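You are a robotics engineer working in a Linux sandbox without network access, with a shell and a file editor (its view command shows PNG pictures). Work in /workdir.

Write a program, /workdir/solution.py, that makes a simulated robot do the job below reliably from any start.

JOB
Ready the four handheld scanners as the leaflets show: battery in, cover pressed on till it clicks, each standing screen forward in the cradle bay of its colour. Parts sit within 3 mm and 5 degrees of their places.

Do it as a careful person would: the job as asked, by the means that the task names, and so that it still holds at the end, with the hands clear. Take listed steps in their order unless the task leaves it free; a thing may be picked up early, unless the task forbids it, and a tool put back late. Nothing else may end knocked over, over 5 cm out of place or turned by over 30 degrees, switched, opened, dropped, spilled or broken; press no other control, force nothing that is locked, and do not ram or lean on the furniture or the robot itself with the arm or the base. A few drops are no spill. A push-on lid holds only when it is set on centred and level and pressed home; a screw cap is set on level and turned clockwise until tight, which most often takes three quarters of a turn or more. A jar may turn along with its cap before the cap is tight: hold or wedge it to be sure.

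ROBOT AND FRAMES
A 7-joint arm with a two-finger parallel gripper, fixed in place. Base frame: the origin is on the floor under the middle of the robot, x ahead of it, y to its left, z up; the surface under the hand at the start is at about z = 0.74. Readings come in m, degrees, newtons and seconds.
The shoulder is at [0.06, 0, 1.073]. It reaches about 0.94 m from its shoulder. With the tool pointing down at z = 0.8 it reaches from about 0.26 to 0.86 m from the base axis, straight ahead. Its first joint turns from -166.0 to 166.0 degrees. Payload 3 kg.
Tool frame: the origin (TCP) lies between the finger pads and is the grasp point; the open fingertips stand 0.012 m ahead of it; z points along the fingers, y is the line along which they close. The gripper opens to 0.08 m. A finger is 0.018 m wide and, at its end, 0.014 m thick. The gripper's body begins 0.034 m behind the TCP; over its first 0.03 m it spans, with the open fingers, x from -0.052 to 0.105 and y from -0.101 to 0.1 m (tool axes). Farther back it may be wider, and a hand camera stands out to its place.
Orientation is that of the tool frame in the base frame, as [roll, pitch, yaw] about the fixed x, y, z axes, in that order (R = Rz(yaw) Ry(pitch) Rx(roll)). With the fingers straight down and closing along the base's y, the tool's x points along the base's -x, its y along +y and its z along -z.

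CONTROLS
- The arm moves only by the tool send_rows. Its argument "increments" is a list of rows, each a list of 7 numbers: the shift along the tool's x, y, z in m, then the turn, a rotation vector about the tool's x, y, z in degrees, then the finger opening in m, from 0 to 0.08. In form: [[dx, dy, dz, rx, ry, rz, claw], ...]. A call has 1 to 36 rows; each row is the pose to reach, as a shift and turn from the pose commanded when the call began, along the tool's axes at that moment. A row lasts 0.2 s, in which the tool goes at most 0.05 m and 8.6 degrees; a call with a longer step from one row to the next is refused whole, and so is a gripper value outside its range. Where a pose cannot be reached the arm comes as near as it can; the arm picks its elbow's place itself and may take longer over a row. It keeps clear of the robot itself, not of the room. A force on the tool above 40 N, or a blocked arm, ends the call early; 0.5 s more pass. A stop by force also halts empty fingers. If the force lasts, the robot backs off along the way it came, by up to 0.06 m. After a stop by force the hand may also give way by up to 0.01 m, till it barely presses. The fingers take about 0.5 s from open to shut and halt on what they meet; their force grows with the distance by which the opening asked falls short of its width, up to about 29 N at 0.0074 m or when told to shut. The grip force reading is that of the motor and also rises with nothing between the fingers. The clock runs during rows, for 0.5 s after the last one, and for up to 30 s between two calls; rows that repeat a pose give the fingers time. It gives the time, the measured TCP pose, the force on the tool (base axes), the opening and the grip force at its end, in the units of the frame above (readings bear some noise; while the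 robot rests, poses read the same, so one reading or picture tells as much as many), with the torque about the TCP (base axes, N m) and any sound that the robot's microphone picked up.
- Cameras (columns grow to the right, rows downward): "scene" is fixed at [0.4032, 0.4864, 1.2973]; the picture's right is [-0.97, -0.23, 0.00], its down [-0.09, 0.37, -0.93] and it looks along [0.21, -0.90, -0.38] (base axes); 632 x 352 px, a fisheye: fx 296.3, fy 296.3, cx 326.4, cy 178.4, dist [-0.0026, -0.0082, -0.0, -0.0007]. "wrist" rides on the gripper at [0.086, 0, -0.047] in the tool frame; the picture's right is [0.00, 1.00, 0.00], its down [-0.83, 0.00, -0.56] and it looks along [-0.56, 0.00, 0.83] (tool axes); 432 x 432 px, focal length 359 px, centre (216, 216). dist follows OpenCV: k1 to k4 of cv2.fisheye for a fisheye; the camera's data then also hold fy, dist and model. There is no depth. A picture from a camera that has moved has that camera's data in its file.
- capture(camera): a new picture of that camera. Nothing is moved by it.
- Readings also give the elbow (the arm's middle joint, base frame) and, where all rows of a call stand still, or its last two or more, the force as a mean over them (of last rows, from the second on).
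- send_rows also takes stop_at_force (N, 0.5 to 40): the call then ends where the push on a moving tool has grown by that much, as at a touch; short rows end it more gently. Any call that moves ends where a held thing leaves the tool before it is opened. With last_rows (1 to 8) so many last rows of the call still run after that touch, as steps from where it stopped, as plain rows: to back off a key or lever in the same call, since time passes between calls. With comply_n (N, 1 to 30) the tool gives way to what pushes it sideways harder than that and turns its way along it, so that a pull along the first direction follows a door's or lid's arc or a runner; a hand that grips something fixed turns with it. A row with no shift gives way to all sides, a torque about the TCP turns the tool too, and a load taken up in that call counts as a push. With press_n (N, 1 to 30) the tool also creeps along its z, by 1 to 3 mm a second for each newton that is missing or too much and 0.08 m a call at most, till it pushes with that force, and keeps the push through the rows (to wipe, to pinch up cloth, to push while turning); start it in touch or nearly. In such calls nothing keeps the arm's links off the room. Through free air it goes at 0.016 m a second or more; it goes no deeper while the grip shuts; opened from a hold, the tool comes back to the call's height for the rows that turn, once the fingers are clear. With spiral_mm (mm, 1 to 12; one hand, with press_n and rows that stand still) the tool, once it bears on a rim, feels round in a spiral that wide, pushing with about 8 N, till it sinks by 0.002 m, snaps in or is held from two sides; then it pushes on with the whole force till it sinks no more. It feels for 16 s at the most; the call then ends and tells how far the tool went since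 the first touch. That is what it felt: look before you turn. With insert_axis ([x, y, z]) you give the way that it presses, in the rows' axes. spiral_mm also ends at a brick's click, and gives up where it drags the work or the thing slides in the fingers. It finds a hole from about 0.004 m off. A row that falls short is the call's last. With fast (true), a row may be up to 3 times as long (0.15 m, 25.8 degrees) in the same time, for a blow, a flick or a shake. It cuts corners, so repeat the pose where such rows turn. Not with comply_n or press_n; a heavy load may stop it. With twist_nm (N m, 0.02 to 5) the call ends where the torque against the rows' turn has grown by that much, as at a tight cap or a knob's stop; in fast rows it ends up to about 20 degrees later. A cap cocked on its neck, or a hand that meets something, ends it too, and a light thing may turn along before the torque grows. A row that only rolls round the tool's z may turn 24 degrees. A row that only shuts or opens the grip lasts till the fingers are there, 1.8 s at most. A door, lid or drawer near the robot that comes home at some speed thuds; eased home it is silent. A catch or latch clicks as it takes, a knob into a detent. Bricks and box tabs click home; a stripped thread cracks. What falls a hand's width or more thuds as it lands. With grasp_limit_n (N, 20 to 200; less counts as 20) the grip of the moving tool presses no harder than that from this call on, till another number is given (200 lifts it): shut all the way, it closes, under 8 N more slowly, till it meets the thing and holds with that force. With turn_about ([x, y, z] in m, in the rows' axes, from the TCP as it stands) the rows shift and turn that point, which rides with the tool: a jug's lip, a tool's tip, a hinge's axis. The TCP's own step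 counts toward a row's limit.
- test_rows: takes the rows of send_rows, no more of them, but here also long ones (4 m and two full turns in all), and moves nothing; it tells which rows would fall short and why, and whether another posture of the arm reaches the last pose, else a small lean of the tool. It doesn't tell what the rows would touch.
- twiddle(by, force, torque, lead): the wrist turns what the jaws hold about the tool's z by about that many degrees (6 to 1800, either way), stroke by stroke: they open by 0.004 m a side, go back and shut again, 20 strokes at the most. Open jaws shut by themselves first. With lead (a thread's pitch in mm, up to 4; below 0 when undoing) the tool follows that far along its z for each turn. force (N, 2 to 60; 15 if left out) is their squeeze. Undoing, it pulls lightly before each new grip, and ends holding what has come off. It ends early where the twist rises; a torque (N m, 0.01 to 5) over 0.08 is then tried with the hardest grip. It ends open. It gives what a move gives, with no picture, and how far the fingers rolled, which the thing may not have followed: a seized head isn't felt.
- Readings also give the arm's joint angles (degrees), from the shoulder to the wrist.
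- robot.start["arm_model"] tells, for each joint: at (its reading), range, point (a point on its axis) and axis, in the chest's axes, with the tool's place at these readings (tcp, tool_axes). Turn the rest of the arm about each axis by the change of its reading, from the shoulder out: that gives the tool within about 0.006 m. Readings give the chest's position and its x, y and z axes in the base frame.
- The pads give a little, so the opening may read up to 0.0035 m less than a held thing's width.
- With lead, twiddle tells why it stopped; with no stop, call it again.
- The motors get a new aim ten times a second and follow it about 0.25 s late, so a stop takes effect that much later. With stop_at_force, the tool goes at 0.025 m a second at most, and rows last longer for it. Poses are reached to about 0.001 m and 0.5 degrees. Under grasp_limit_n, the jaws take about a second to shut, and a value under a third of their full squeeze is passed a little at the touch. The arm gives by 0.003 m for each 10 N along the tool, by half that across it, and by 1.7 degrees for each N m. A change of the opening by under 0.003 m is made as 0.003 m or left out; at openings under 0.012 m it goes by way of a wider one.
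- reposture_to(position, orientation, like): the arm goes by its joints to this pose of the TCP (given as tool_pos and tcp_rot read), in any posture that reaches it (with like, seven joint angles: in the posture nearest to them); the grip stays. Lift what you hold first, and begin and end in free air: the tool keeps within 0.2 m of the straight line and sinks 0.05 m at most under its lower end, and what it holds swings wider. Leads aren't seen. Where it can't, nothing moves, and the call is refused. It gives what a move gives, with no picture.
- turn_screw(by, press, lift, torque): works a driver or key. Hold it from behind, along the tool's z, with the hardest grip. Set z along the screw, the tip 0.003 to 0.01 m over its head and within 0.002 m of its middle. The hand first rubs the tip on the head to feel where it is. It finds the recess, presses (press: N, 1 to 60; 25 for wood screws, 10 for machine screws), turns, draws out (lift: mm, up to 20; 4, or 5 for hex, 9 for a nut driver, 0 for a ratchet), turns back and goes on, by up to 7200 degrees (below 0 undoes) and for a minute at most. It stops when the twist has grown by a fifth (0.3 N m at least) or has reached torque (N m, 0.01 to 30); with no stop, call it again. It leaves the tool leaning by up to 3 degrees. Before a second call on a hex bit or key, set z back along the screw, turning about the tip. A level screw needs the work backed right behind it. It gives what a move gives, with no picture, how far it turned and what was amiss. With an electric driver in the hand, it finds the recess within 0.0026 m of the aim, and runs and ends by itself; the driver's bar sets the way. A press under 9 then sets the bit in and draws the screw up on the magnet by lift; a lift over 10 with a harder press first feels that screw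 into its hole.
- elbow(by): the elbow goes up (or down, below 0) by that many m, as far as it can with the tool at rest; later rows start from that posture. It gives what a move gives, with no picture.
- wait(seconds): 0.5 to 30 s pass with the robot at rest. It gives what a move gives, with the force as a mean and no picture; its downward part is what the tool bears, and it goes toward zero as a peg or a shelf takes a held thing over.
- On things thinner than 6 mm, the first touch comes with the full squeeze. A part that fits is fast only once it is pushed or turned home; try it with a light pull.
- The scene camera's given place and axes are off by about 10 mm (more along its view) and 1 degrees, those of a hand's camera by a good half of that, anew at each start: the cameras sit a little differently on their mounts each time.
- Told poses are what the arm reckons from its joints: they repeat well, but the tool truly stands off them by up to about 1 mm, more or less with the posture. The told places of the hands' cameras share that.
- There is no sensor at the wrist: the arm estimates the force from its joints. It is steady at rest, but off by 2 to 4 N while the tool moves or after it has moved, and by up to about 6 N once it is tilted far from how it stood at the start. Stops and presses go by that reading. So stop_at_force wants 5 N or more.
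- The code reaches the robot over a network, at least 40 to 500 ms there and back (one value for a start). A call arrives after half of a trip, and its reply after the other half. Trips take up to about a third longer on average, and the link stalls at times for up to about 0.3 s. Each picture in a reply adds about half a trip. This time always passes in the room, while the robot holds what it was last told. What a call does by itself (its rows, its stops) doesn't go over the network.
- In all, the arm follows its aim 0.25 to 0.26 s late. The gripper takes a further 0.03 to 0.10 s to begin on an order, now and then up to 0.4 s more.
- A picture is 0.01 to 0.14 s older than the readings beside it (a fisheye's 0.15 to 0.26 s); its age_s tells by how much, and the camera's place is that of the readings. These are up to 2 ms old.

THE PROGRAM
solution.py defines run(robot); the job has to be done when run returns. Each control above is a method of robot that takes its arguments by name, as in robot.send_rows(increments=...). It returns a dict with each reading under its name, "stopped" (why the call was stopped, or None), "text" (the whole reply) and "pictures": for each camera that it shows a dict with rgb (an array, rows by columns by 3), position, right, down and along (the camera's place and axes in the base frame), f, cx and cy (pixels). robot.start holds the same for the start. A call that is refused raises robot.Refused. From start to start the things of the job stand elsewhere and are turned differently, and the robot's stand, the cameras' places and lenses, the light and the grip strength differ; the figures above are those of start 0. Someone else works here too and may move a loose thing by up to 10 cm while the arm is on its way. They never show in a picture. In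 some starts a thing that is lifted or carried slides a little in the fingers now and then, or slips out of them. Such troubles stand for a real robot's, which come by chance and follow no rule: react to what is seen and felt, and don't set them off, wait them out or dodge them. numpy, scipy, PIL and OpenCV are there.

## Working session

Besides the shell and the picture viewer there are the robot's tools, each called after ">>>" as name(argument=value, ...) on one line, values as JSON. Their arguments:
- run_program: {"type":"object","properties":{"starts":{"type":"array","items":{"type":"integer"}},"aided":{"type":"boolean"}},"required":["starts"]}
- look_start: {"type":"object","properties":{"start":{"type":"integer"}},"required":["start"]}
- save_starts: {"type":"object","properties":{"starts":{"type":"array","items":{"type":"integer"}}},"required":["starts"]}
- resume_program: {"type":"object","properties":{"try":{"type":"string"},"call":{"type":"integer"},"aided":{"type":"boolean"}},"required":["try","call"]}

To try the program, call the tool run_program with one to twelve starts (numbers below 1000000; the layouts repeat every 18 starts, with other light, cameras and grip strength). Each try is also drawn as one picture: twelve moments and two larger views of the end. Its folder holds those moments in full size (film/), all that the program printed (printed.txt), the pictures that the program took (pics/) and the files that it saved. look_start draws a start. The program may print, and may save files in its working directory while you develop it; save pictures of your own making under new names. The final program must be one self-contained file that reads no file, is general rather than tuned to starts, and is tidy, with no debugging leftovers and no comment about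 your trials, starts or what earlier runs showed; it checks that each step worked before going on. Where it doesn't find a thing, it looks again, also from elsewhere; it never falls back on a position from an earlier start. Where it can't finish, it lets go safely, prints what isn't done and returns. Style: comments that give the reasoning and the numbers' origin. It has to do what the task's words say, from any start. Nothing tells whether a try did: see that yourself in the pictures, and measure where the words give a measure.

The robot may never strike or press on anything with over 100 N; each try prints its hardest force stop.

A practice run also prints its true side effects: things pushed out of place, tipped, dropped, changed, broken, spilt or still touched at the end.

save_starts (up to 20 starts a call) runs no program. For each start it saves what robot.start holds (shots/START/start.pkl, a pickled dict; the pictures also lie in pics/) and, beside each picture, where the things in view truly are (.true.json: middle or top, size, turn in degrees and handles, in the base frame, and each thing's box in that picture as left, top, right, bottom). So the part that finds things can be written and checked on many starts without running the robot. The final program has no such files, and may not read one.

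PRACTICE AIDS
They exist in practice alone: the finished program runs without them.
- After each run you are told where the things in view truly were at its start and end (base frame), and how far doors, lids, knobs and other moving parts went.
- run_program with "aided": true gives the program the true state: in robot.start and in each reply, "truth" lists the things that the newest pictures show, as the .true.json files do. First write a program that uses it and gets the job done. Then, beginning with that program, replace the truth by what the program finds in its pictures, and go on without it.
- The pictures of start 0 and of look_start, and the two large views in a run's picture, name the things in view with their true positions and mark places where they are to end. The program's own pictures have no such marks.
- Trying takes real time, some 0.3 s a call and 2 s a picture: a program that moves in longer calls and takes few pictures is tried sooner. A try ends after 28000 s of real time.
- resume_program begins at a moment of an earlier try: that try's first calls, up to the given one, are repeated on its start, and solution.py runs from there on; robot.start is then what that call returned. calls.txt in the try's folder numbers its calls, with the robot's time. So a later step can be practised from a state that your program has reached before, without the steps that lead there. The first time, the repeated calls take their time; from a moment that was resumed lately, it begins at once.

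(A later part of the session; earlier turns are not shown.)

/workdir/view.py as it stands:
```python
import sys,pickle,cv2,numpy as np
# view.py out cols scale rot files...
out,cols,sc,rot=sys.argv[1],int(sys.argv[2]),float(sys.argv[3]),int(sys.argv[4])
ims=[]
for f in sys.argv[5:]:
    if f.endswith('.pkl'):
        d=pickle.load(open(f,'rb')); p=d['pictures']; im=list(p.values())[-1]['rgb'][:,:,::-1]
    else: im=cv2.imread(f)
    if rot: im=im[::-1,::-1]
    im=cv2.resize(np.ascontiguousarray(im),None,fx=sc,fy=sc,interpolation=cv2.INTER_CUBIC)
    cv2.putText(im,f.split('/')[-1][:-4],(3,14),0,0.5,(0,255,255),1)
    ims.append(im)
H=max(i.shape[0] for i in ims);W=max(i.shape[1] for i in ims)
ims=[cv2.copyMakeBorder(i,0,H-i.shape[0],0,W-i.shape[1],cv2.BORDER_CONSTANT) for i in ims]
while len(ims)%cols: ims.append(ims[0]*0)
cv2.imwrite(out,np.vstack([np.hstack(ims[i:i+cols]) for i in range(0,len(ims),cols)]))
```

View /workdir/tmp/a.png

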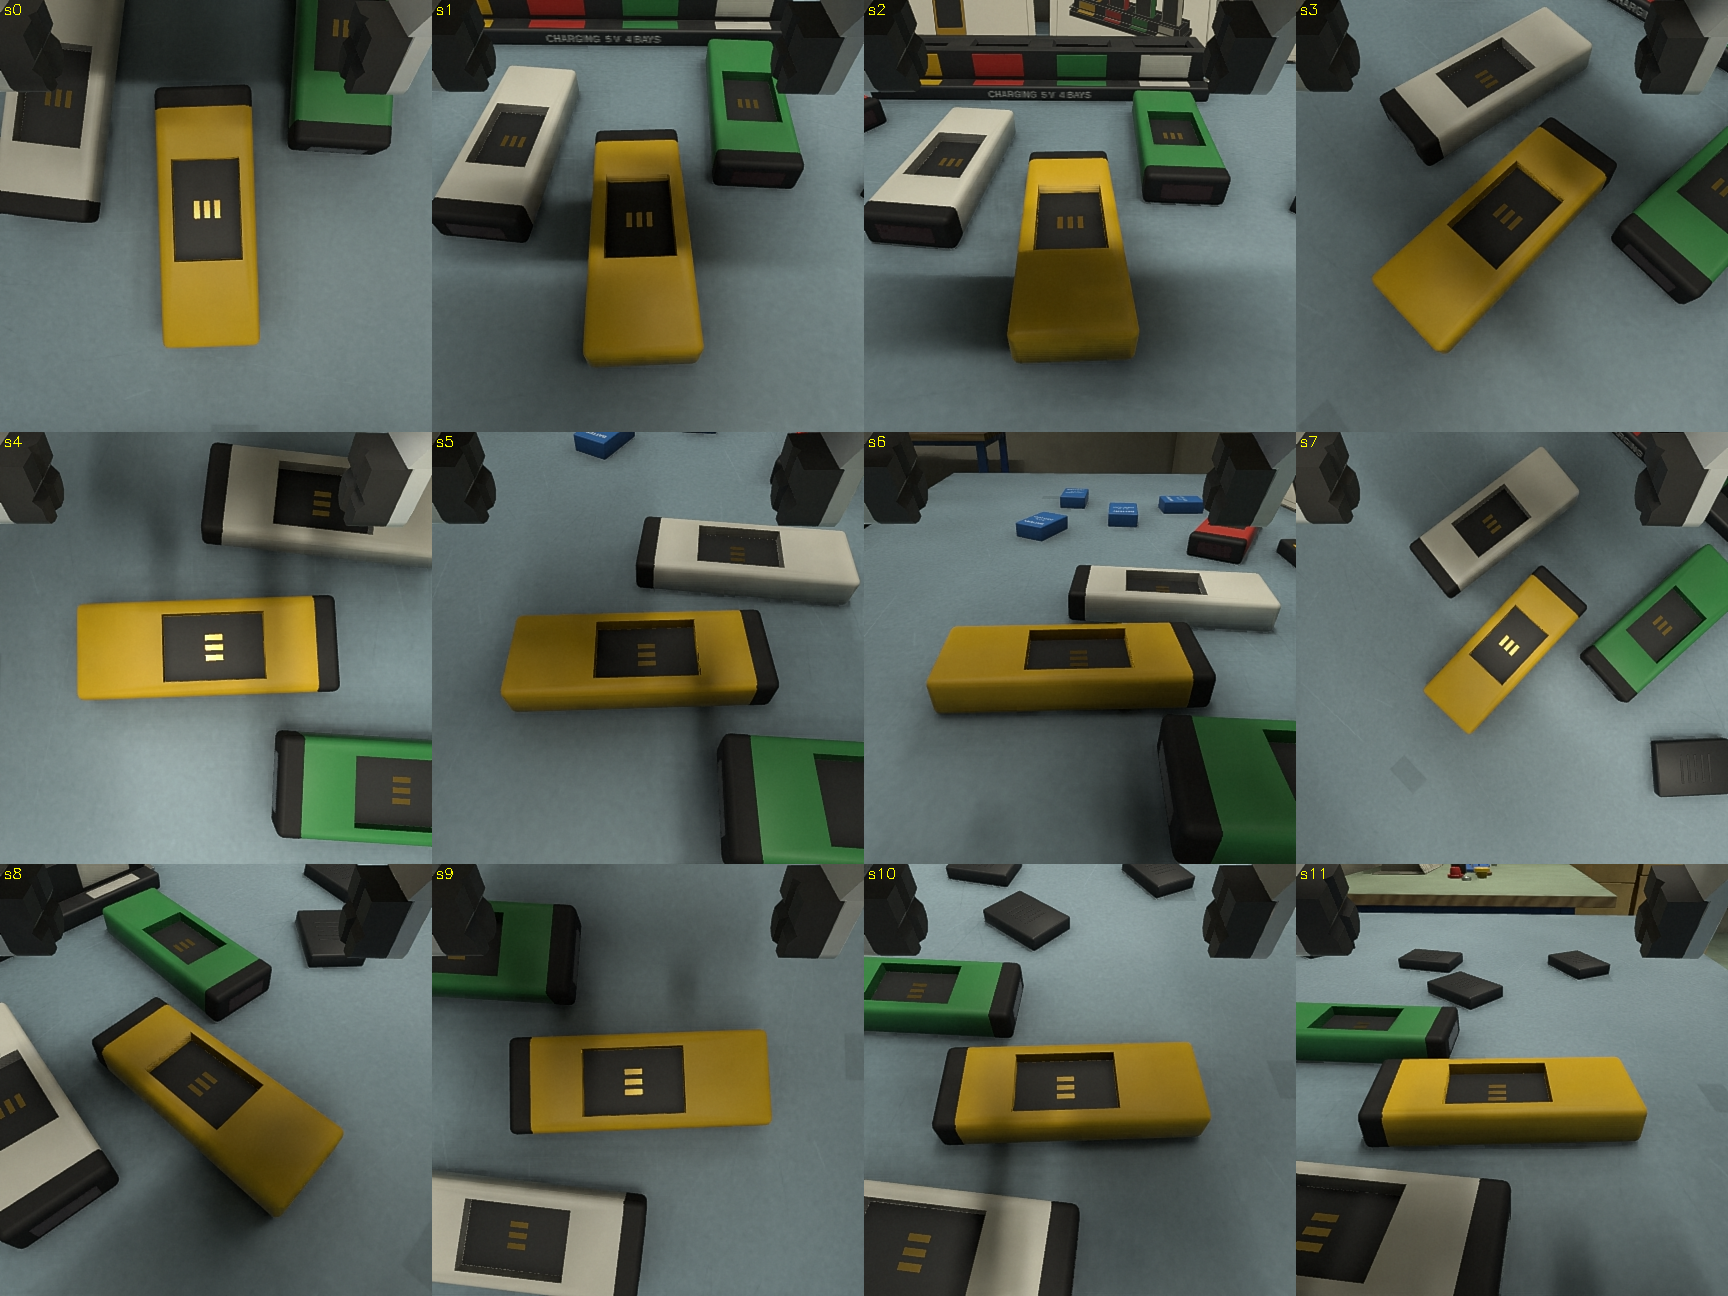

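View /workdir/tmp/b.png

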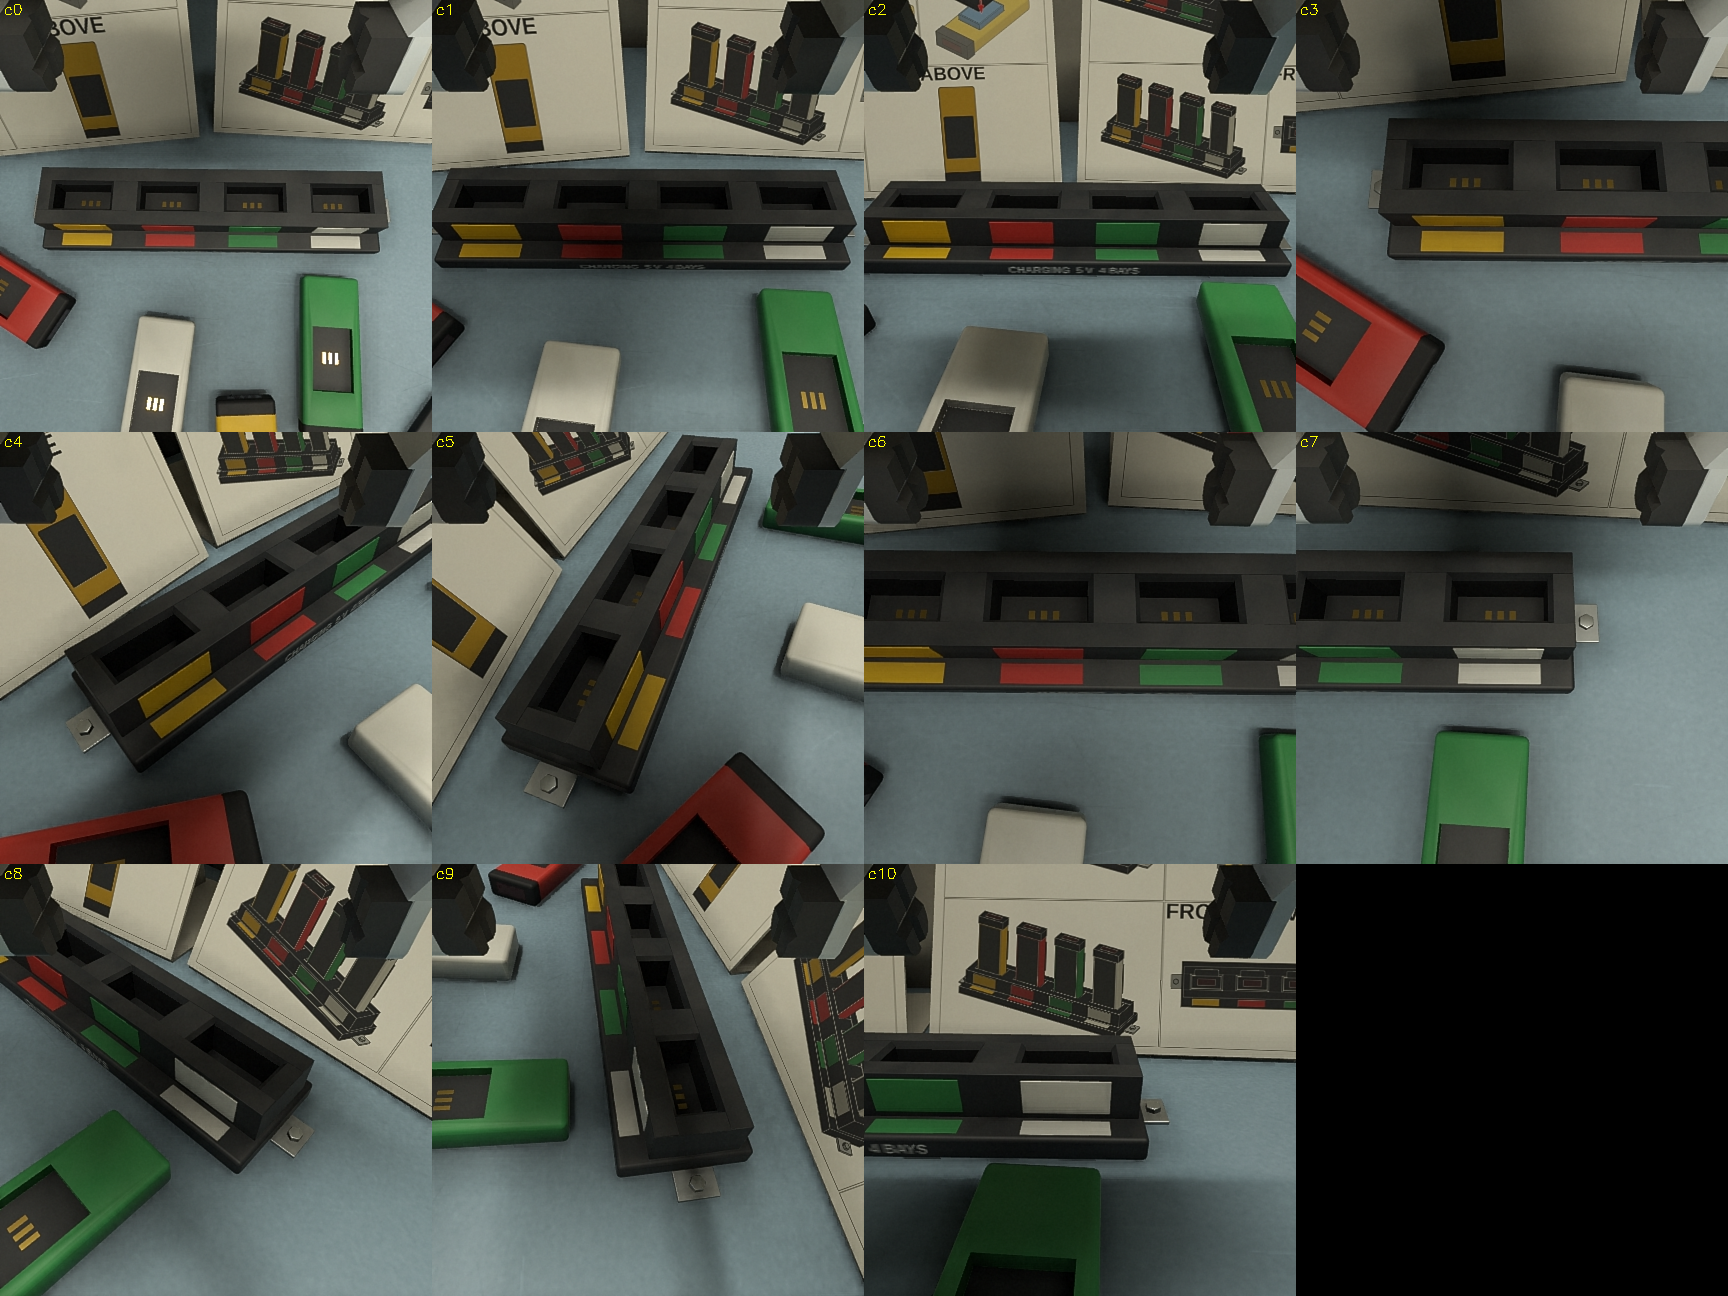

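View /workdir/runs/004_start0/film.png

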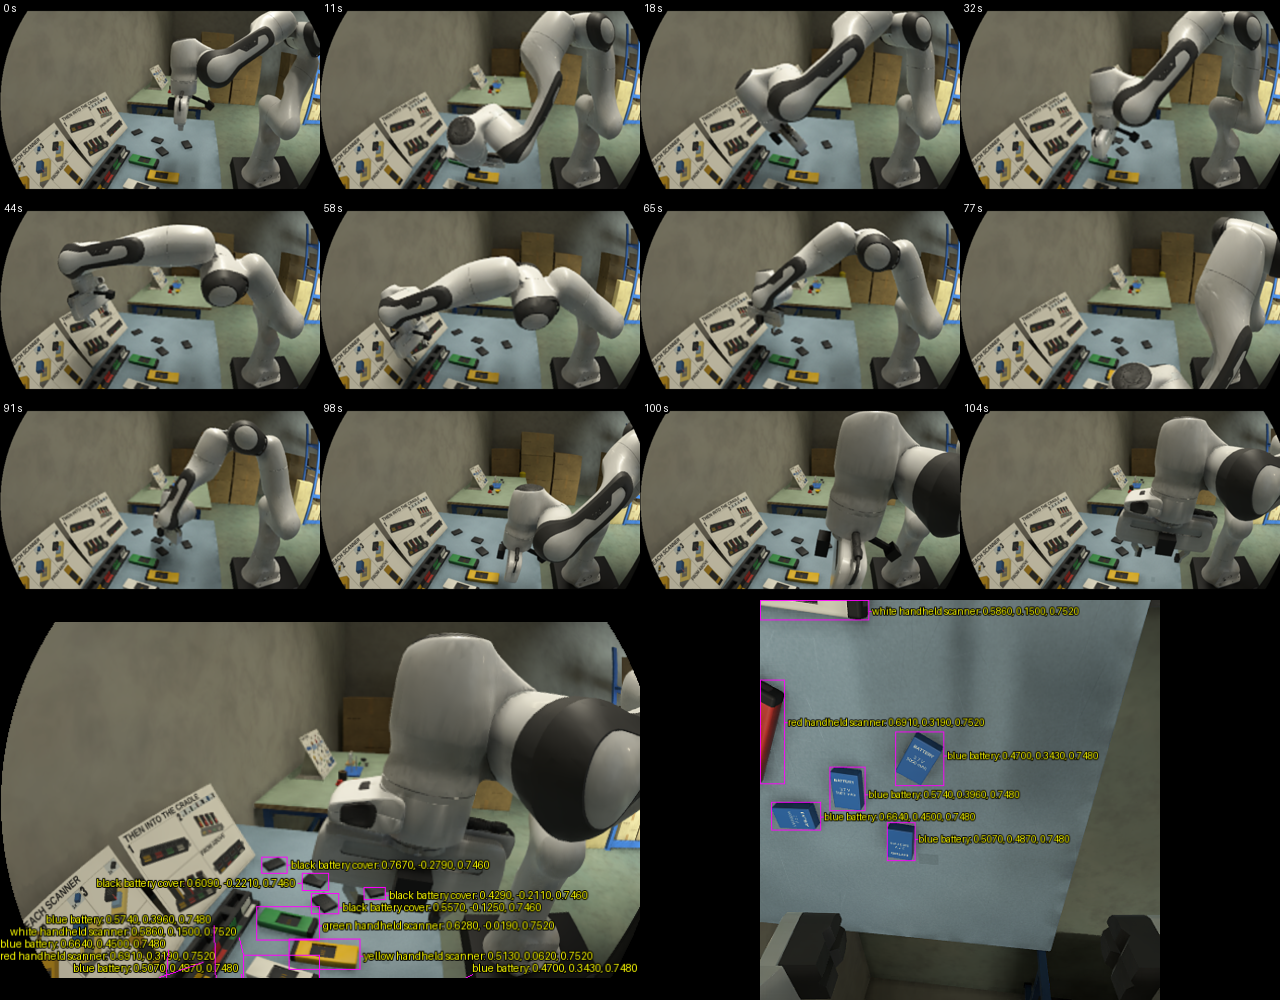

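```bash
cd /workdir; cat > geo.py <<'E'
import numpy as np, cv2, pickle
from scipy.spatial.transform import Rotation as Rot
from scipy.optimize import least_squares
from scipy.ndimage import map_coordinates, gaussian_filter1d
def rz(a): c,s=np.cos(a),np.sin(a); return np.array([[c,-s,0],[s,c,0],[0,0,1]])
class V:
    def __init__(s,f):
        d=pickle.load(open(f,'rb')); p=d['pictures']['wrist']; s.d=d
        s.rgb=p['rgb'].astype(np.float32); s.p0=np.array(p['position']); R=np.array([p['right'],p['down'],p['along']]).T
        u,_,vt=np.linalg.svd(R); s.R0=u@vt; s.f0=p['f']; s.c=np.array([p['cx'],p['cy']])-0.5; s.name=f
        s.set(np.zeros(7))
    def set(s,k):
        s.p=s.p0+s.R0@k[:3]; s.R=s.R0@Rot.from_rotvec(k[3:6]).as_matrix(); s.f=s.f0*(1+k[6])
    def proj(s,P):
        q=(P-s.p)@s.R; return s.c+s.f*q[...,:2]/q[...,2:]
    def ray(s,uv):
        uv=np.array(uv,float); q=np.concatenate([(uv-s.c)/s.f,np.ones(uv.shape[:-1]+(1,))],-1); return q@s.R.T
    def onz(s,uv,z):
        r=s.ray(uv); return s.p+r*((z-s.p[2])/r[...,2:])
def seg(a,b,n1=None,n2=None,r=0.,n=12):
    return (np.array(a,float),np.array(b,float),None if n1 is None else np.array(n1,float),None if n2 is None else np.array(n2,float),r,n)
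def rbox(lo,hi,r,n=12):
    lo=np.array(lo)+r;hi=np.array(hi)-r;E=[];I=np.eye(3)
    for ax in range(3):
        i,j=[k for k in range(3) if k!=ax]
        for si in(-1,1):
            for sj in(-1,1):
                a=lo.copy();b=hi.copy()
                a[i]=b[i]=hi[i] if si>0 else lo[i];a[j]=b[j]=hi[j] if sj>0 else lo[j]
                E.append(seg(a,b,si*I[i],sj*I[j],max(r,1e-6),n if ax<2 else 3))
    return E
def rect(c,u,v,nrm,n=8):
    c,u,v=map(np.array,(c,u,v));P=[c-u-v,c+u-v,c+u+v,c-u+v]
    return [seg(P[i],P[(i+1)%4],nrm,None,0,n) for i in range(4)]
def points(E,R,t,v):
    cam=R.T@(v.p-t);P=[];T=[];vis=[];idx=[]
    for k,(a,b,n1,n2,r,n) in enumerate(E):
        s=(np.arange(n)+1.)/(n+1);p=a+np.outer(s,b-a);tt=(b-a)/np.linalg.norm(b-a);w=cam-a
        if r>0:
            m=np.cross(tt,w);m/=np.linalg.norm(m)
            if m@(n1+n2)<0:m=-m
            ok=(m@n1>0)&(m@n2>0);p=p+r*m
        else: ok=n1 is None or n1@w>0.15*np.linalg.norm(w)
        P.append(p);T.append(np.tile(tt,(n,1)));vis+=[ok]*n;idx+=[k]*n
    return np.vstack(P)@R.T+t,np.vstack(T)@R.T,np.array(vis),np.array(idx)
def measure(v,P,T,rng):
    uv=v.proj(P);d=v.proj(P+1e-3*T)-uv;d/=np.linalg.norm(d,axis=1)[:,None];n=d[:,::-1]*[1,-1]
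    s=np.arange(-rng-2,rng+2.01,0.25)
    xy=uv[:,None,None]+s[None,:,None,None]*n[:,None,None]+np.array([-1.5,-.5,.5,1.5])[None,None,:,None]*d[:,None,None]
    pr=np.stack([map_coordinates(v.rgb[...,c],[xy[...,1],xy[...,0]],order=1,mode='nearest').mean(2) for c in range(3)],-1)
    g=np.linalg.norm(gaussian_filter1d(pr,2.5,axis=1,order=1),axis=2)*4
    gg=g*np.exp(-0.5*(s/(rng))**2);gg[:,:8]=0;gg[:,-8:]=0
    k=gg.argmax(1);i=np.arange(len(k))
    for _ in range(3): k=np.clip(k+(g[i,k+1]>g[i,k])*1-(g[i,k-1]>g[i,k])*1,2,len(s)-3)
    a,b,c=g[i,k-1],g[i,k],g[i,k+1];off=s[k]+0.25*np.clip(0.5*(a-c)/(a-2*b+c-1e-9),-1,1)
    q=uv+off[:,None]*n
    ok=(b>2.5)&(np.abs(off)<rng)&(uv>3).all(1)&(uv<428).all(1)&~((uv[:,1]>333)&((uv[:,0]<100)|(uv[:,0]>360)))
    return q,n,ok
def solve(views,model,x0,free,rngs=(12,8,5,3,2,2),prior=None,verbose=True):
    x=dict(x0)
    def cam(x): return np.array([x['k%d'%i] for i in range(7)])
    for rng in rngs:
        M=[]
        for v in views:
            v.set(cam(x));E,R,t=model(x);P,T,vis,idx=points(E,R,t,v);q,n,ok=measure(v,P,T,rng);M.append((q,n,ok&vis,idx))
        def res(z):
            y=dict(x);y.update(zip(free,z));E,R,t=model(y);o=[]
            for v,(q,n,ok,_) in zip(views,M):
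                v.set(cam(y));P=points(E,R,t,v)[0];o.append(((v.proj(P)-q)*n).sum(1)[ok])
            return np.concatenate(o)
        r=least_squares(res,[x[k] for k in free],loss='cauchy',f_scale=rng/4,x_scale=1e-3,diff_step=None,max_nfev=8)
        x.update(zip(free,r.x));e=res(r.x)
        if verbose:print(rng,len(e),'med',np.median(np.abs(e)).round(3))
    return x,M
def draw(views,model,x,M,out,cols=3,sc=2):
    ims=[]
    for v,(q,n,ok,_) in zip(views,M):
        v.set(np.array([x['k%d'%i] for i in range(7)]));E,R,t=model(x);P,T,vis,_=points(E,R,t,v);uv=v.proj(P)
        im=cv2.resize(v.rgb[:,:,::-1].astype(np.uint8),None,fx=sc,fy=sc,interpolation=cv2.INTER_CUBIC)
        for a,b,o,w in zip(uv,q,ok,vis):
            if w and np.abs(a).max()<1000: cv2.circle(im,tuple(((a+.5)*sc-.5).round().astype(int)),1,(0,255,0) if o and np.linalg.norm(a-b)<1 else (0,0,255),-1)
        ims.append(im)
    while len(ims)%cols: ims.append(ims[0]*0)
    cv2.imwrite(out,np.vstack([np.hstack(ims[i:i+cols]) for i in range(0,len(ims),cols)]))
E
cat > g1.py <<'E'
from geo import *
import json
views=[V(f'runs/004_start0/s{i}.pkl') for i in range(12)]
def model(x):
    E=rbox([-x['L']/2,-x['W']/2,0],[x['L']/2,x['W']/2,x['H']],x['r'])
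    E+=rect([x['wx'],0,x['H']],[x['wl']/2,0,0],[0,x['ww']/2,0],[0,0,1])
    E+=[seg([x['hx'],-.022,x['H']],[x['hx'],.022,x['H']],[0,0,1])]
    if x['gold']:
      for k in (-1,0,1): E+=rect([x['gx'],k*x['gp'],x['gz']],[x['gl']/2,0,0],[0,x['gw']/2,0],[0,0,1],2)
    return E,rz(x['a']),np.array([x['x'],x['y'],x['z']])
x=dict(x=0.513,y=0.062,z=0.74,a=np.radians(2),L=.15,W=.056,H=.024,r=.003,wx=.004,wl=.0595,ww=.04,hx=.063,gold=0,gx=.004,gp=.006,gz=.016,gl=.01,gw=.003,**{'k%d'%i:0 for i in range(7)})
K=['k%d'%i for i in range(6)]
x,M=solve(views,model,x,K+['wx'],rngs=(16,12,8))
x,M=solve(views,model,x,K+['x','y','z','a','wx','wl','ww','hx'],rngs=(8,5,3))
x['gold']=1;x['gx']=x['wx']
x,M=solve(views,model,x,K+['x','y','z','a','wx','wl','ww','hx','r','L','W','H','gx','gp','gz','gl','gw'],rngs=(3,2,2))
print({k:round(v*1000,2) for k,v in x.items()});json.dump(x,open('tmp/g1.json','w'))
draw(views[:6],model,x,M[:6],'tmp/a.png',3,1.5)
x,M=solve(views,model,x,K+['k6','x','y','z','a','wx','wl','ww','hx','r','L','W','H','gx','gp','gz','gl','gw'],rngs=(2,2))
print({k:round(v*1000,2) for k,v in x.items()})
E
time python3 g1.py
```

```text
16 1148 med 1.196
12 1145 med 1.075
8 1144 med 0.973
8 1141 med 0.242
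5 1136 med 0.23
3 1146 med 0.219
3 1436 med 0.186
2 1430 med 0.149
2 1428 med 0.15
{'x': np.float64(513.88), 'y': np.float64(62.83), 'z': np.float64(741.2), 'a': np.float64(42.15), 'L': np.float64(149.54), 'W': np.float64(55.4), 'H': np.float64(24.09), 'r': np.float64(3.8), 'wx': np.float64(3.15), 'wl': np.float64(57.38), 'ww': np.float64(38.59), 'hx': np.float64(61.92), 'gold': 1000, 'gx': np.float64(3.7), 'gp': np.float64(5.99), 'gz': np.float64(16.39), 'gl': np.float64(10.26), 'gw': np.float64(3.3), 'k0': np.float64(-4.77), 'k1': np.float64(-1.51), 'k2': np.float64(-3.29), 'k3': np.float64(-6.91), 'k4': np.float64(0.64), 'k5': np.float64(-8.03), 'k6': 0}
2 1427 med 0.145
2 1427 med 0.145
{'x': np.float64(513.88), 'y': np.float64(62.83), 'z': np.float64(741.25), 'a': np.float64(42.18), 'L': np.float64(148.93), 'W': np.float64(55.17), 'H': np.float64(24.02), 'r': np.float64(3.81), 'wx': np.float64(3.14), 'wl': np.float64(57.14), 'ww': np.float64(38.42), 'hx': np.float64(61.67), 'gold': 1000, 'gx': np.float64(3.69), 'gp': np.float64(5.96), 'gz': np.float64(16.37), 'gl': np.float64(10.21), 'gw': np.float64(3.29), 'k0': np.float64(-4.75), 'k1': np.float64(-1.53), 'k2': np.float64(-3.22), 'k3': np.float64(-7.01), 'k4': np.float64(0.66), 'k5': np.float64(-8.04), 'k6': np.float64(4.05)}
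real	0m10.541s
user	0m12.914s
sys	0m0.308s
```

View /workdir/tmp/a.png

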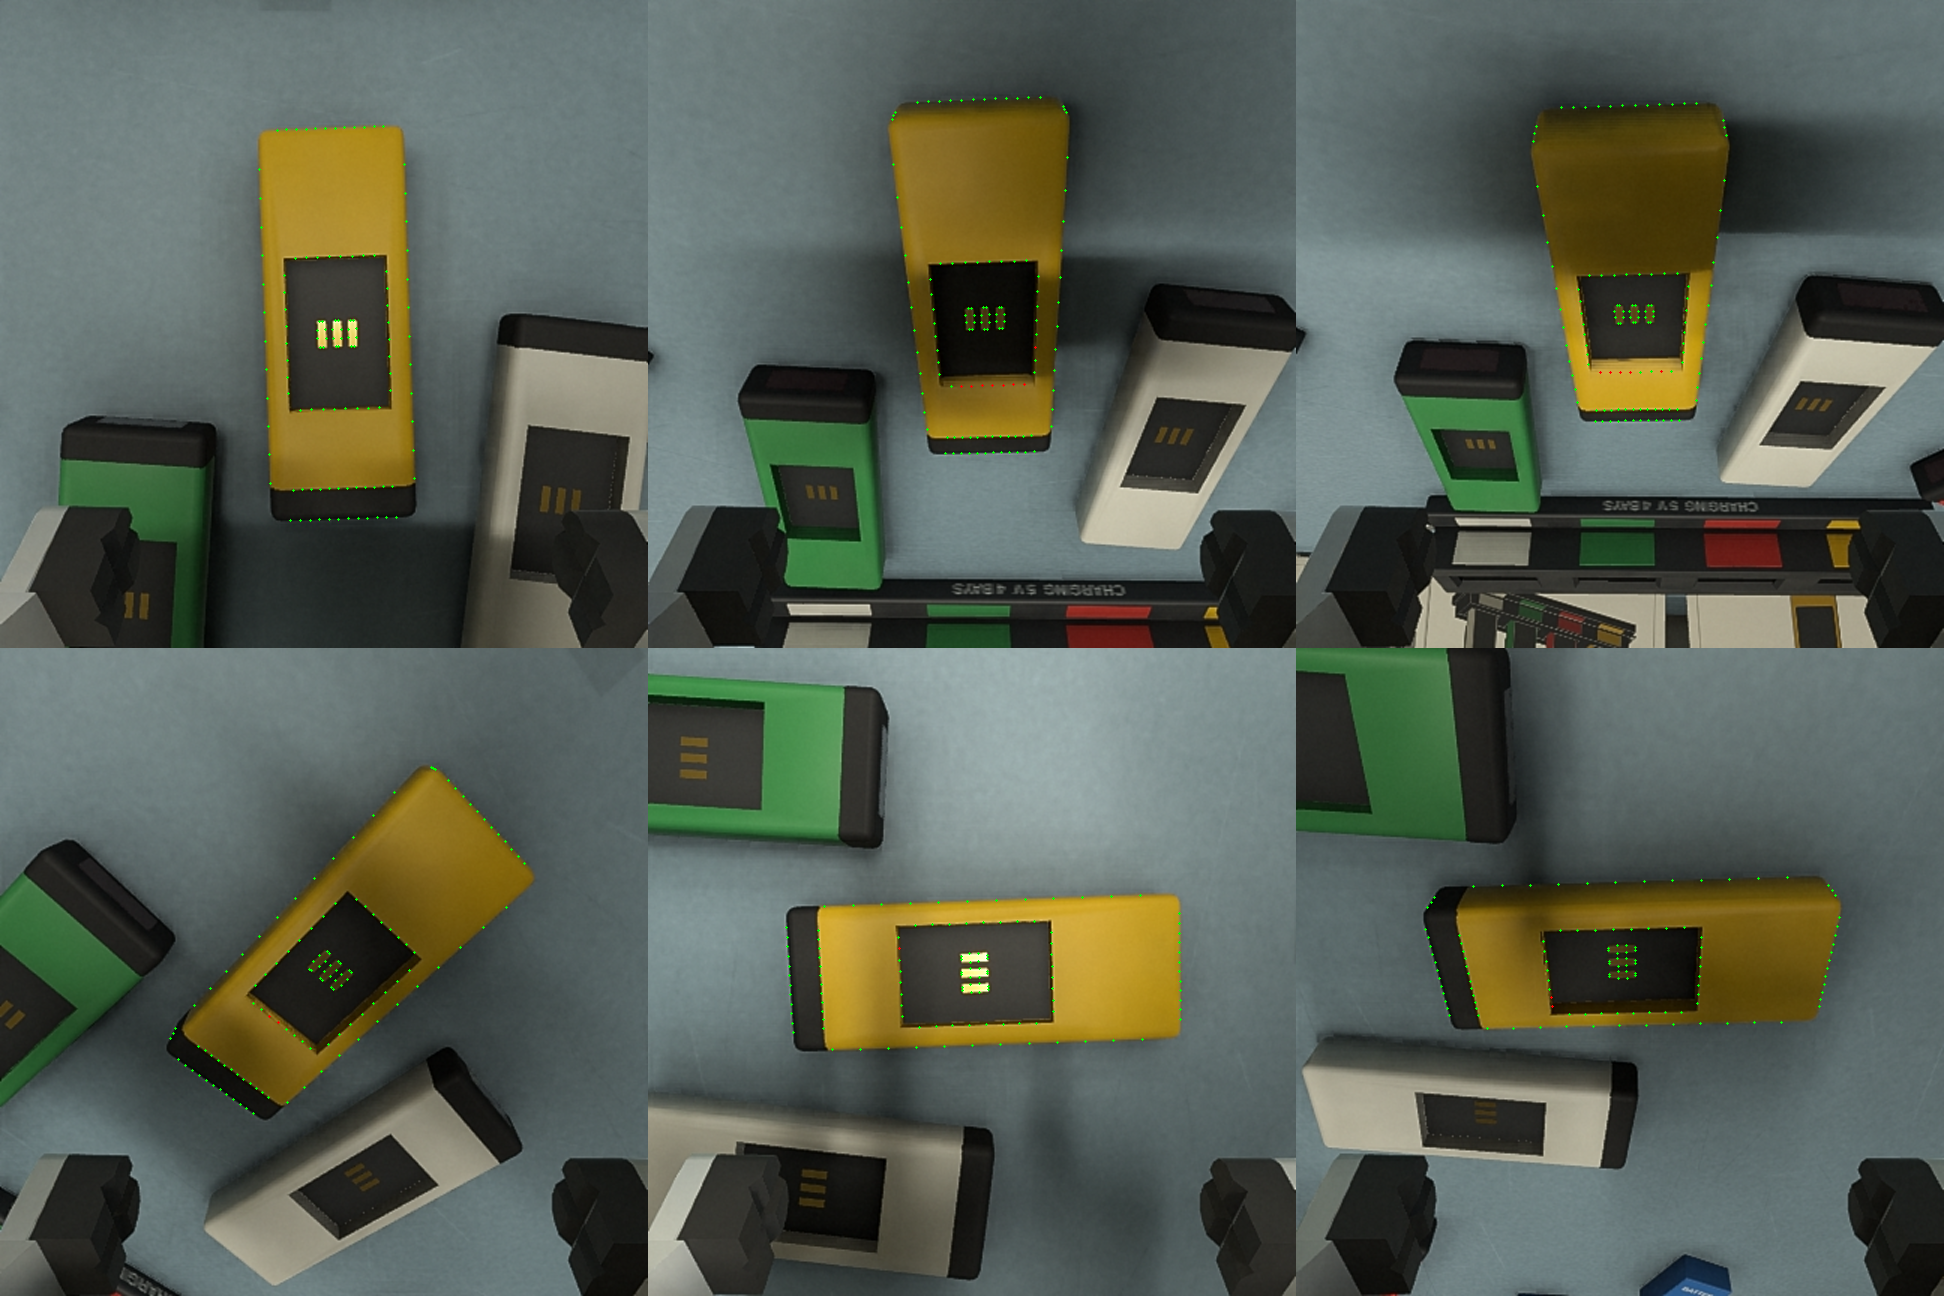

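```bash
cd /workdir; cat > g2.py <<'E'
from geo import *
import json
np.set_printoptions(legacy='1.25',suppress=True,precision=4)
views=[V(f'runs/004_start0/s{i}.pkl') for i in range(12)]
def model(x):
    E=rbox([-x['L']/2,-x['W']/2,0],[x['L']/2,x['W']/2,x['H']],x['r'])
    W=rect([x['wx'],0,x['H']],[x['wl']/2,0,0],[0,x['ww']/2,0],[0,0,1])
    for (a,b,_,_,_,n),o in zip(W,([0,-1,0],[1,0,0],[0,1,0],[-1,0,0])): E.append(seg(a,b,o,None,0,12))
    E+=[seg([x['hx'],-.022,x['H']],[x['hx'],.022,x['H']],[0,0,1])]
    for k in (-1,0,1): E+=rect([x['gx'],k*x['gp'],x['gz']],[x['gl']/2,0,0],[0,x['gw']/2,0],[0,0,1],2)
    return E,rz(x['a']),np.array([x['x'],x['y'],x['z']])
x=json.load(open('tmp/g1.json'));x['wl']=.059;x['wx']=.0037
K=['k%d'%i for i in range(6)]
x,M=solve(views,model,x,K+['x','y','z','a','wx','wl','ww','hx','r','L','W','H','gx','gp','gz','gl','gw'],rngs=(3,2,2))
print({k:round(v*1000,2) for k,v in x.items()});json.dump(x,open('tmp/g2.json','w'))
k=np.array([x['k%d'%i] for i in range(7)])
# rough cradle points by triangulation of hand-picked pixels (rotated sheet coordinates)
C=[V(f'runs/004_start0/c{i}.pkl') for i in range(11)]
for v in C: v.set(k)
def px(i,u,w): return (431-(u-432*(i%4)),431-(w-432*(i//4)))
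def tri(*obs):
    A=np.zeros((3,3));b=np.zeros(3)
    for i,u,w in obs:
        r=C[i].ray(px(i,u,w));r/=np.linalg.norm(r);P=np.eye(3)-np.outer(r,r);A+=P;b+=P@C[i].p
    return np.linalg.solve(A,b)
print('white flat label FR',tri((7,1541,684),(10,1109,1134),(9,619,1136)))
print('white flat label FL',tri((7,1458,683),(10,1020,1133)))
print('white flat label BR',tri((7,1541,664),(10,1108,1121)))
print('white up label TR',tri((7,1544,649),(10,1112,1082)))
print('white up label BR',tri((7,1537,659),(10,1109,1114)))
print('white up label TL',tri((7,1453,648),(10,1020,1081)))
print('green up label TR',tri((7,1405,648),(10,959,1080)))
print('top back right',tri((7,1572,553),(10,1130,1037),(9,724,1023)))
print('bay mouth back right',tri((7,1553,574),(10,1113,1044)))
print('base front right',tri((7,1574,690),(10,1148,1158)))
print('gold',tri((7,1500,616),(9,681,1096)))
for i in (7,9,10,5):
    im=C[i].rgb[::-1,::-1,::-1]; im=np.clip((im/255)**0.6*300,0,255).astype(np.uint8)
    cv2.imwrite(f'tmp/cc{i}.png',im)
E
python3 g2.py; python3 view.py tmp/a.png 2 2 0 tmp/cc{7,9,10,5}.png
```

```text
3 1176 med 0.134
2 1174 med 0.133
2 1103 med 0.132
{'x': 513.89, 'y': 62.82, 'z': 741.18, 'a': 42.01, 'L': 149.6, 'W': 55.42, 'H': 24.17, 'r': 3.85, 'wx': -253.75, 'wl': -456.56, 'ww': 39.54, 'hx': 61.93, 'gold': 1000, 'gx': 3.7, 'gp': 5.99, 'gz': 16.44, 'gl': 10.26, 'gw': 3.3, 'k0': -4.75, 'k1': -1.47, 'k2': -3.39, 'k3': -6.81, 'k4': 0.52, 'k5': -7.89, 'k6': 0}
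white flat label FR [ 0.7349 -0.0578  0.7582]
white flat label FL [ 0.7349 -0.0066  0.7582]
white flat label BR [ 0.7475 -0.0579  0.7581]
white up label TR [ 0.7505 -0.0584  0.7832]
white up label BR [ 0.7499 -0.0568  0.7615]
white up label TL [ 0.7507 -0.0062  0.783 ]
green up label TR [0.7498 0.0246 0.7834]
top back right [ 0.7798 -0.0608  0.8253]
bay mouth back right [ 0.7958 -0.0632  0.7868]
base front right [ 0.7336 -0.0812  0.7421]
gold [ 0.7811 -0.032   0.7571]
```

View /workdir/tmp/a.png

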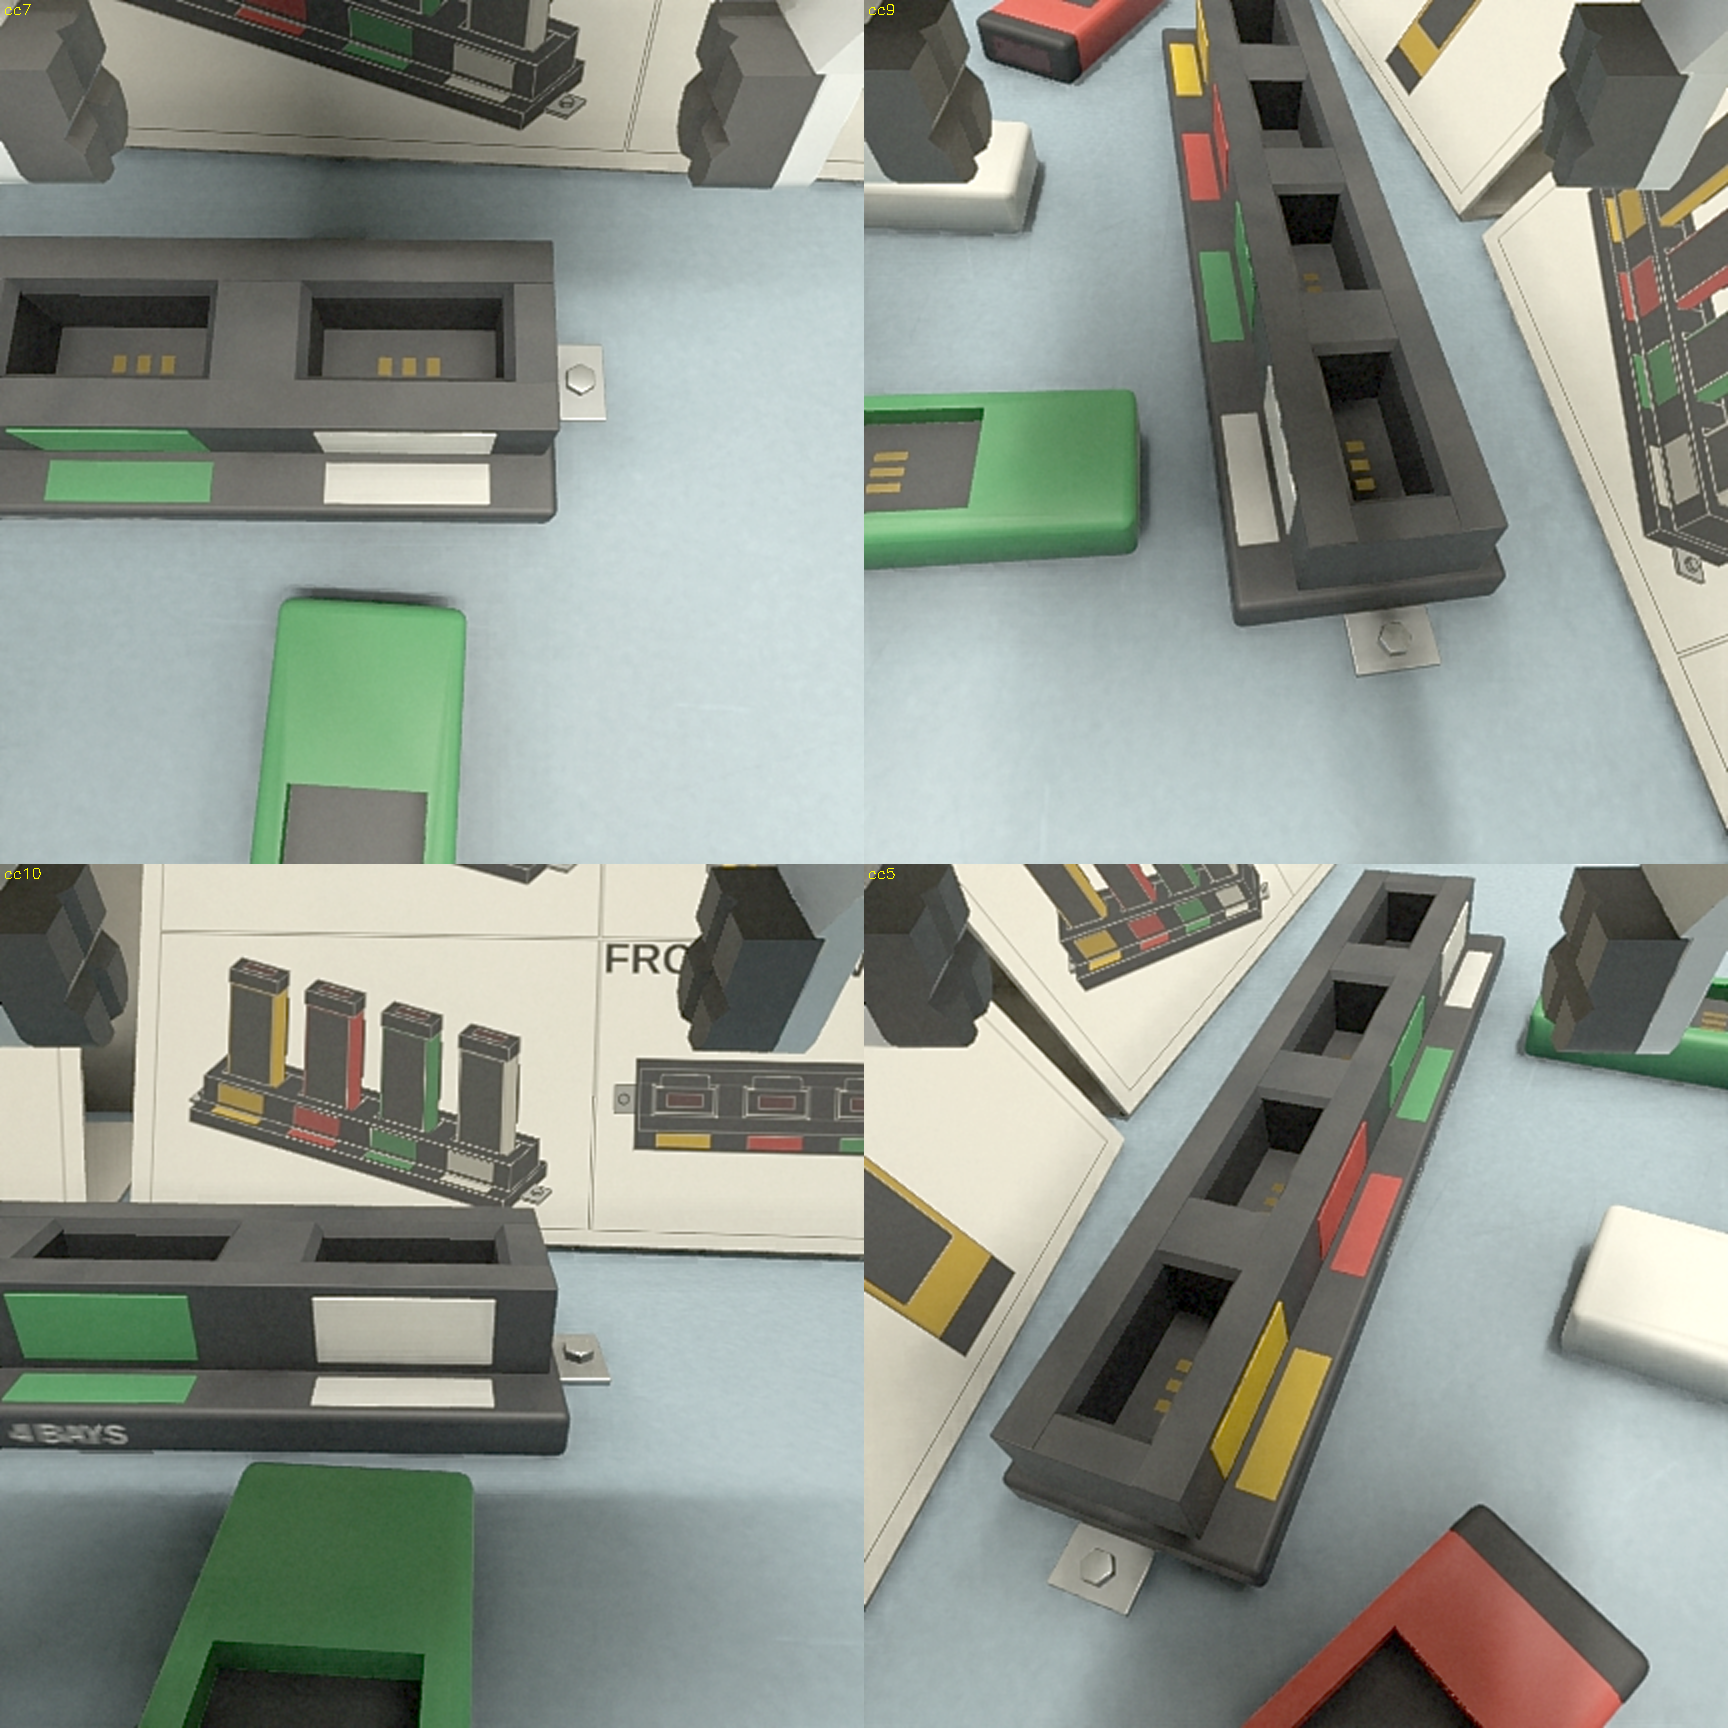

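```bash
cd /workdir; cat > g3.py <<'E'
from geo import *
import json
np.set_printoptions(legacy='1.25',suppress=True,precision=4)
x0=json.load(open('tmp/g2.json'));K={k:v for k,v in x0.items() if k[0]=='k'}
views=[V(f'runs/004_start0/c{i}.pkl') for i in range(11)]
for v in views: v.rgb=(v.rgb/255)**0.6*255
def model(x):
    E=[]
    for b in range(4):
        y=(b-1.5)*x['p']
        E+=rect([x['fx'],y,x['fz']],[x['fd']/2,0,0],[0,x['fw']/2,0],[0,0,1],3)
        E+=rect([x['ux'],y,x['uz']],[0,0,x['uh']/2],[0,x['uw']/2,0],[-1,0,0],3)
        if x['lv']>0:
            W=rect([0,y,x['H']],[x['md']/2,0,0],[0,x['mw']/2,0],[0,0,1],3)
            for (a,b_,_,_,_,n),o in zip(W,([0,-1,0],[1,0,0],[0,1,0],[-1,0,0])): E.append(seg(a,b_,np.array(o)-[0,0,.45],None,0,5))
            W=rect([0,y,x['iz']],[x['id']/2,0,0],[0,x['iw']/2,0],[0,0,1],3)
            for (a,b_,_,_,_,n),o in zip(W,([0,-1,0],[1,0,0],[0,1,0],[-1,0,0])): E.append(seg(a,b_,-np.array(o),None,0,5))
    if x['lv']>0:
        E+=[seg([x['bb'],-x['bl']/2,x['H']],[x['bb'],x['bl']/2,x['H']],None,None,0,30)]
        E+=[seg([x['bb'],s*x['bl']/2,x['H']],[0,s*x['bl']/2,x['H']],[0,-s,0],None,0,6) for s in (-1,1)]
        E+=[seg([x['pf'],-x['bl']/2,0.001],[x['pf'],x['bl']/2,0.001],[-1,0,0],None,0,30)]
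    return E,rz(x['a']),np.array([x['x'],x['y'],x['z']])
x=dict(x=0.779,y=0.091,z=0.7412,a=0,p=.082,fx=-.038,fz=.017,fd=.0126,fw=.0513,ux=-.0285,uz=.031,uh=.022,uw=.052,lv=0,H=.046,md=.032,mw=.064,iz=.040,id=.026,iw=.058,bb=.029,bl=.33,pf=-.046,**K)
x,M=solve(views,model,x,['x','y','a','p'],rngs=(8,5,3))
F=['y','a','p','fx','fz','fd','fw','ux','uz','uh','uw']
x,M=solve(views,model,x,F,rngs=(3,2))
print({k:round(v*1000,2) for k,v in x.items()})
x['lv']=1
x,M=solve(views,model,x,F+['x','H','md','mw','iz','id','iw','bb','bl','pf'],rngs=(5,4,3,2,2))
print({k:round(v*1000,2) for k,v in x.items()});json.dump(x,open('tmp/g3.json','w'))
I=[3,5,7,9]
draw([views[i] for i in I],model,x,[M[i] for i in I],'tmp/a.png',2,2)
views=[V(f'runs/004_start0/p{i}.pkl') for i in range(6)]
def model(x):
    return rbox([-x['L']/2,-x['W']/2,0],[x['L']/2,x['W']/2,x['H']],x['r']),rz(x['a']),np.array([x['x'],x['y'],x['z']])
for vs,x in((views[:3],dict(x=.4709,y=.3438,z=.7412,a=np.radians(240),L=.058,W=.038,H=.017,r=.0015,**K)),(views[3:],dict(x=.5579,y=-.1242,z=.7412,a=np.radians(-42),L=.066,W=.046,H=.013,r=.0015,**K))):
    x,M=solve(vs,model,x,['x','y','a'],rngs=(8,5,3))
    x,M=solve(vs,model,x,['x','y','a','L','W','H','r'],rngs=(3,2))
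    print({k:round(v*1000,2) for k,v in x.items()})
E
python3 g3.py
```

```text
8 679 med 0.99
5 677 med 0.465
3 790 med 0.369
3 804 med 0.192
2 808 med 0.19
{'x': 779.24, 'y': 100.17, 'z': 741.2, 'a': -0.35, 'p': 87.98, 'fx': -37.67, 'fz': 16.1, 'fd': 13.2, 'fw': 52.12, 'ux': -28.56, 'uz': 31.31, 'uh': 23.17, 'uw': 52.28, 'lv': 0, 'H': 46.0, 'md': 32.0, 'mw': 64.0, 'iz': 40.0, 'id': 26.0, 'iw': 58.0, 'bb': 29.0, 'bl': 330.0, 'pf': -46.0, 'k0': -4.75, 'k1': -1.47, 'k2': -3.39, 'k3': -6.81, 'k4': 0.52, 'k5': -7.89, 'k6': 0}
5 1686 med 0.274
4 1673 med 0.2
3 1673 med 0.189
2 1670 med 0.185
2 1467 med 0.183
{'x': 540.74, 'y': 100.29, 'z': 741.2, 'a': -0.51, 'p': 87.98, 'fx': 200.83, 'fz': 16.1, 'fd': 13.2, 'fw': 52.12, 'ux': 209.94, 'uz': 31.31, 'uh': 23.18, 'uw': 52.28, 'lv': 1000, 'H': 45.88, 'md': -449.74, 'mw': 64.01, 'iz': 41.18, 'id': 505.51, 'iw': 59.23, 'bb': 269.8, 'bl': 326.71, 'pf': 191.21, 'k0': -4.75, 'k1': -1.47, 'k2': -3.39, 'k3': -6.81, 'k4': 0.52, 'k5': -7.89, 'k6': 0}
8 162 med 0.466
5 162 med 0.442
3 162 med 0.392
3 162 med 0.247
2 162 med 0.25
{'x': 470.91, 'y': 343.56, 'z': 741.2, 'a': 4186.21, 'L': 57.67, 'W': 37.72, 'H': 17.47, 'r': 2.09, 'k0': -4.75, 'k1': -1.47, 'k2': -3.39, 'k3': -6.81, 'k4': 0.52, 'k5': -7.89, 'k6': 0}
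8 162 med 0.537
5 162 med 0.539
3 162 med 0.531
3 162 med 0.144
2 162 med 0.133
{'x': 557.86, 'y': -124.46, 'z': 741.2, 'a': -733.6, 'L': 66.05, 'W': 46.22, 'H': 13.07, 'r': 2.44, 'k0': -4.75, 'k1': -1.47, 'k2': -3.39, 'k3': -6.81, 'k4': 0.52, 'k5': -7.89, 'k6': 0}
```

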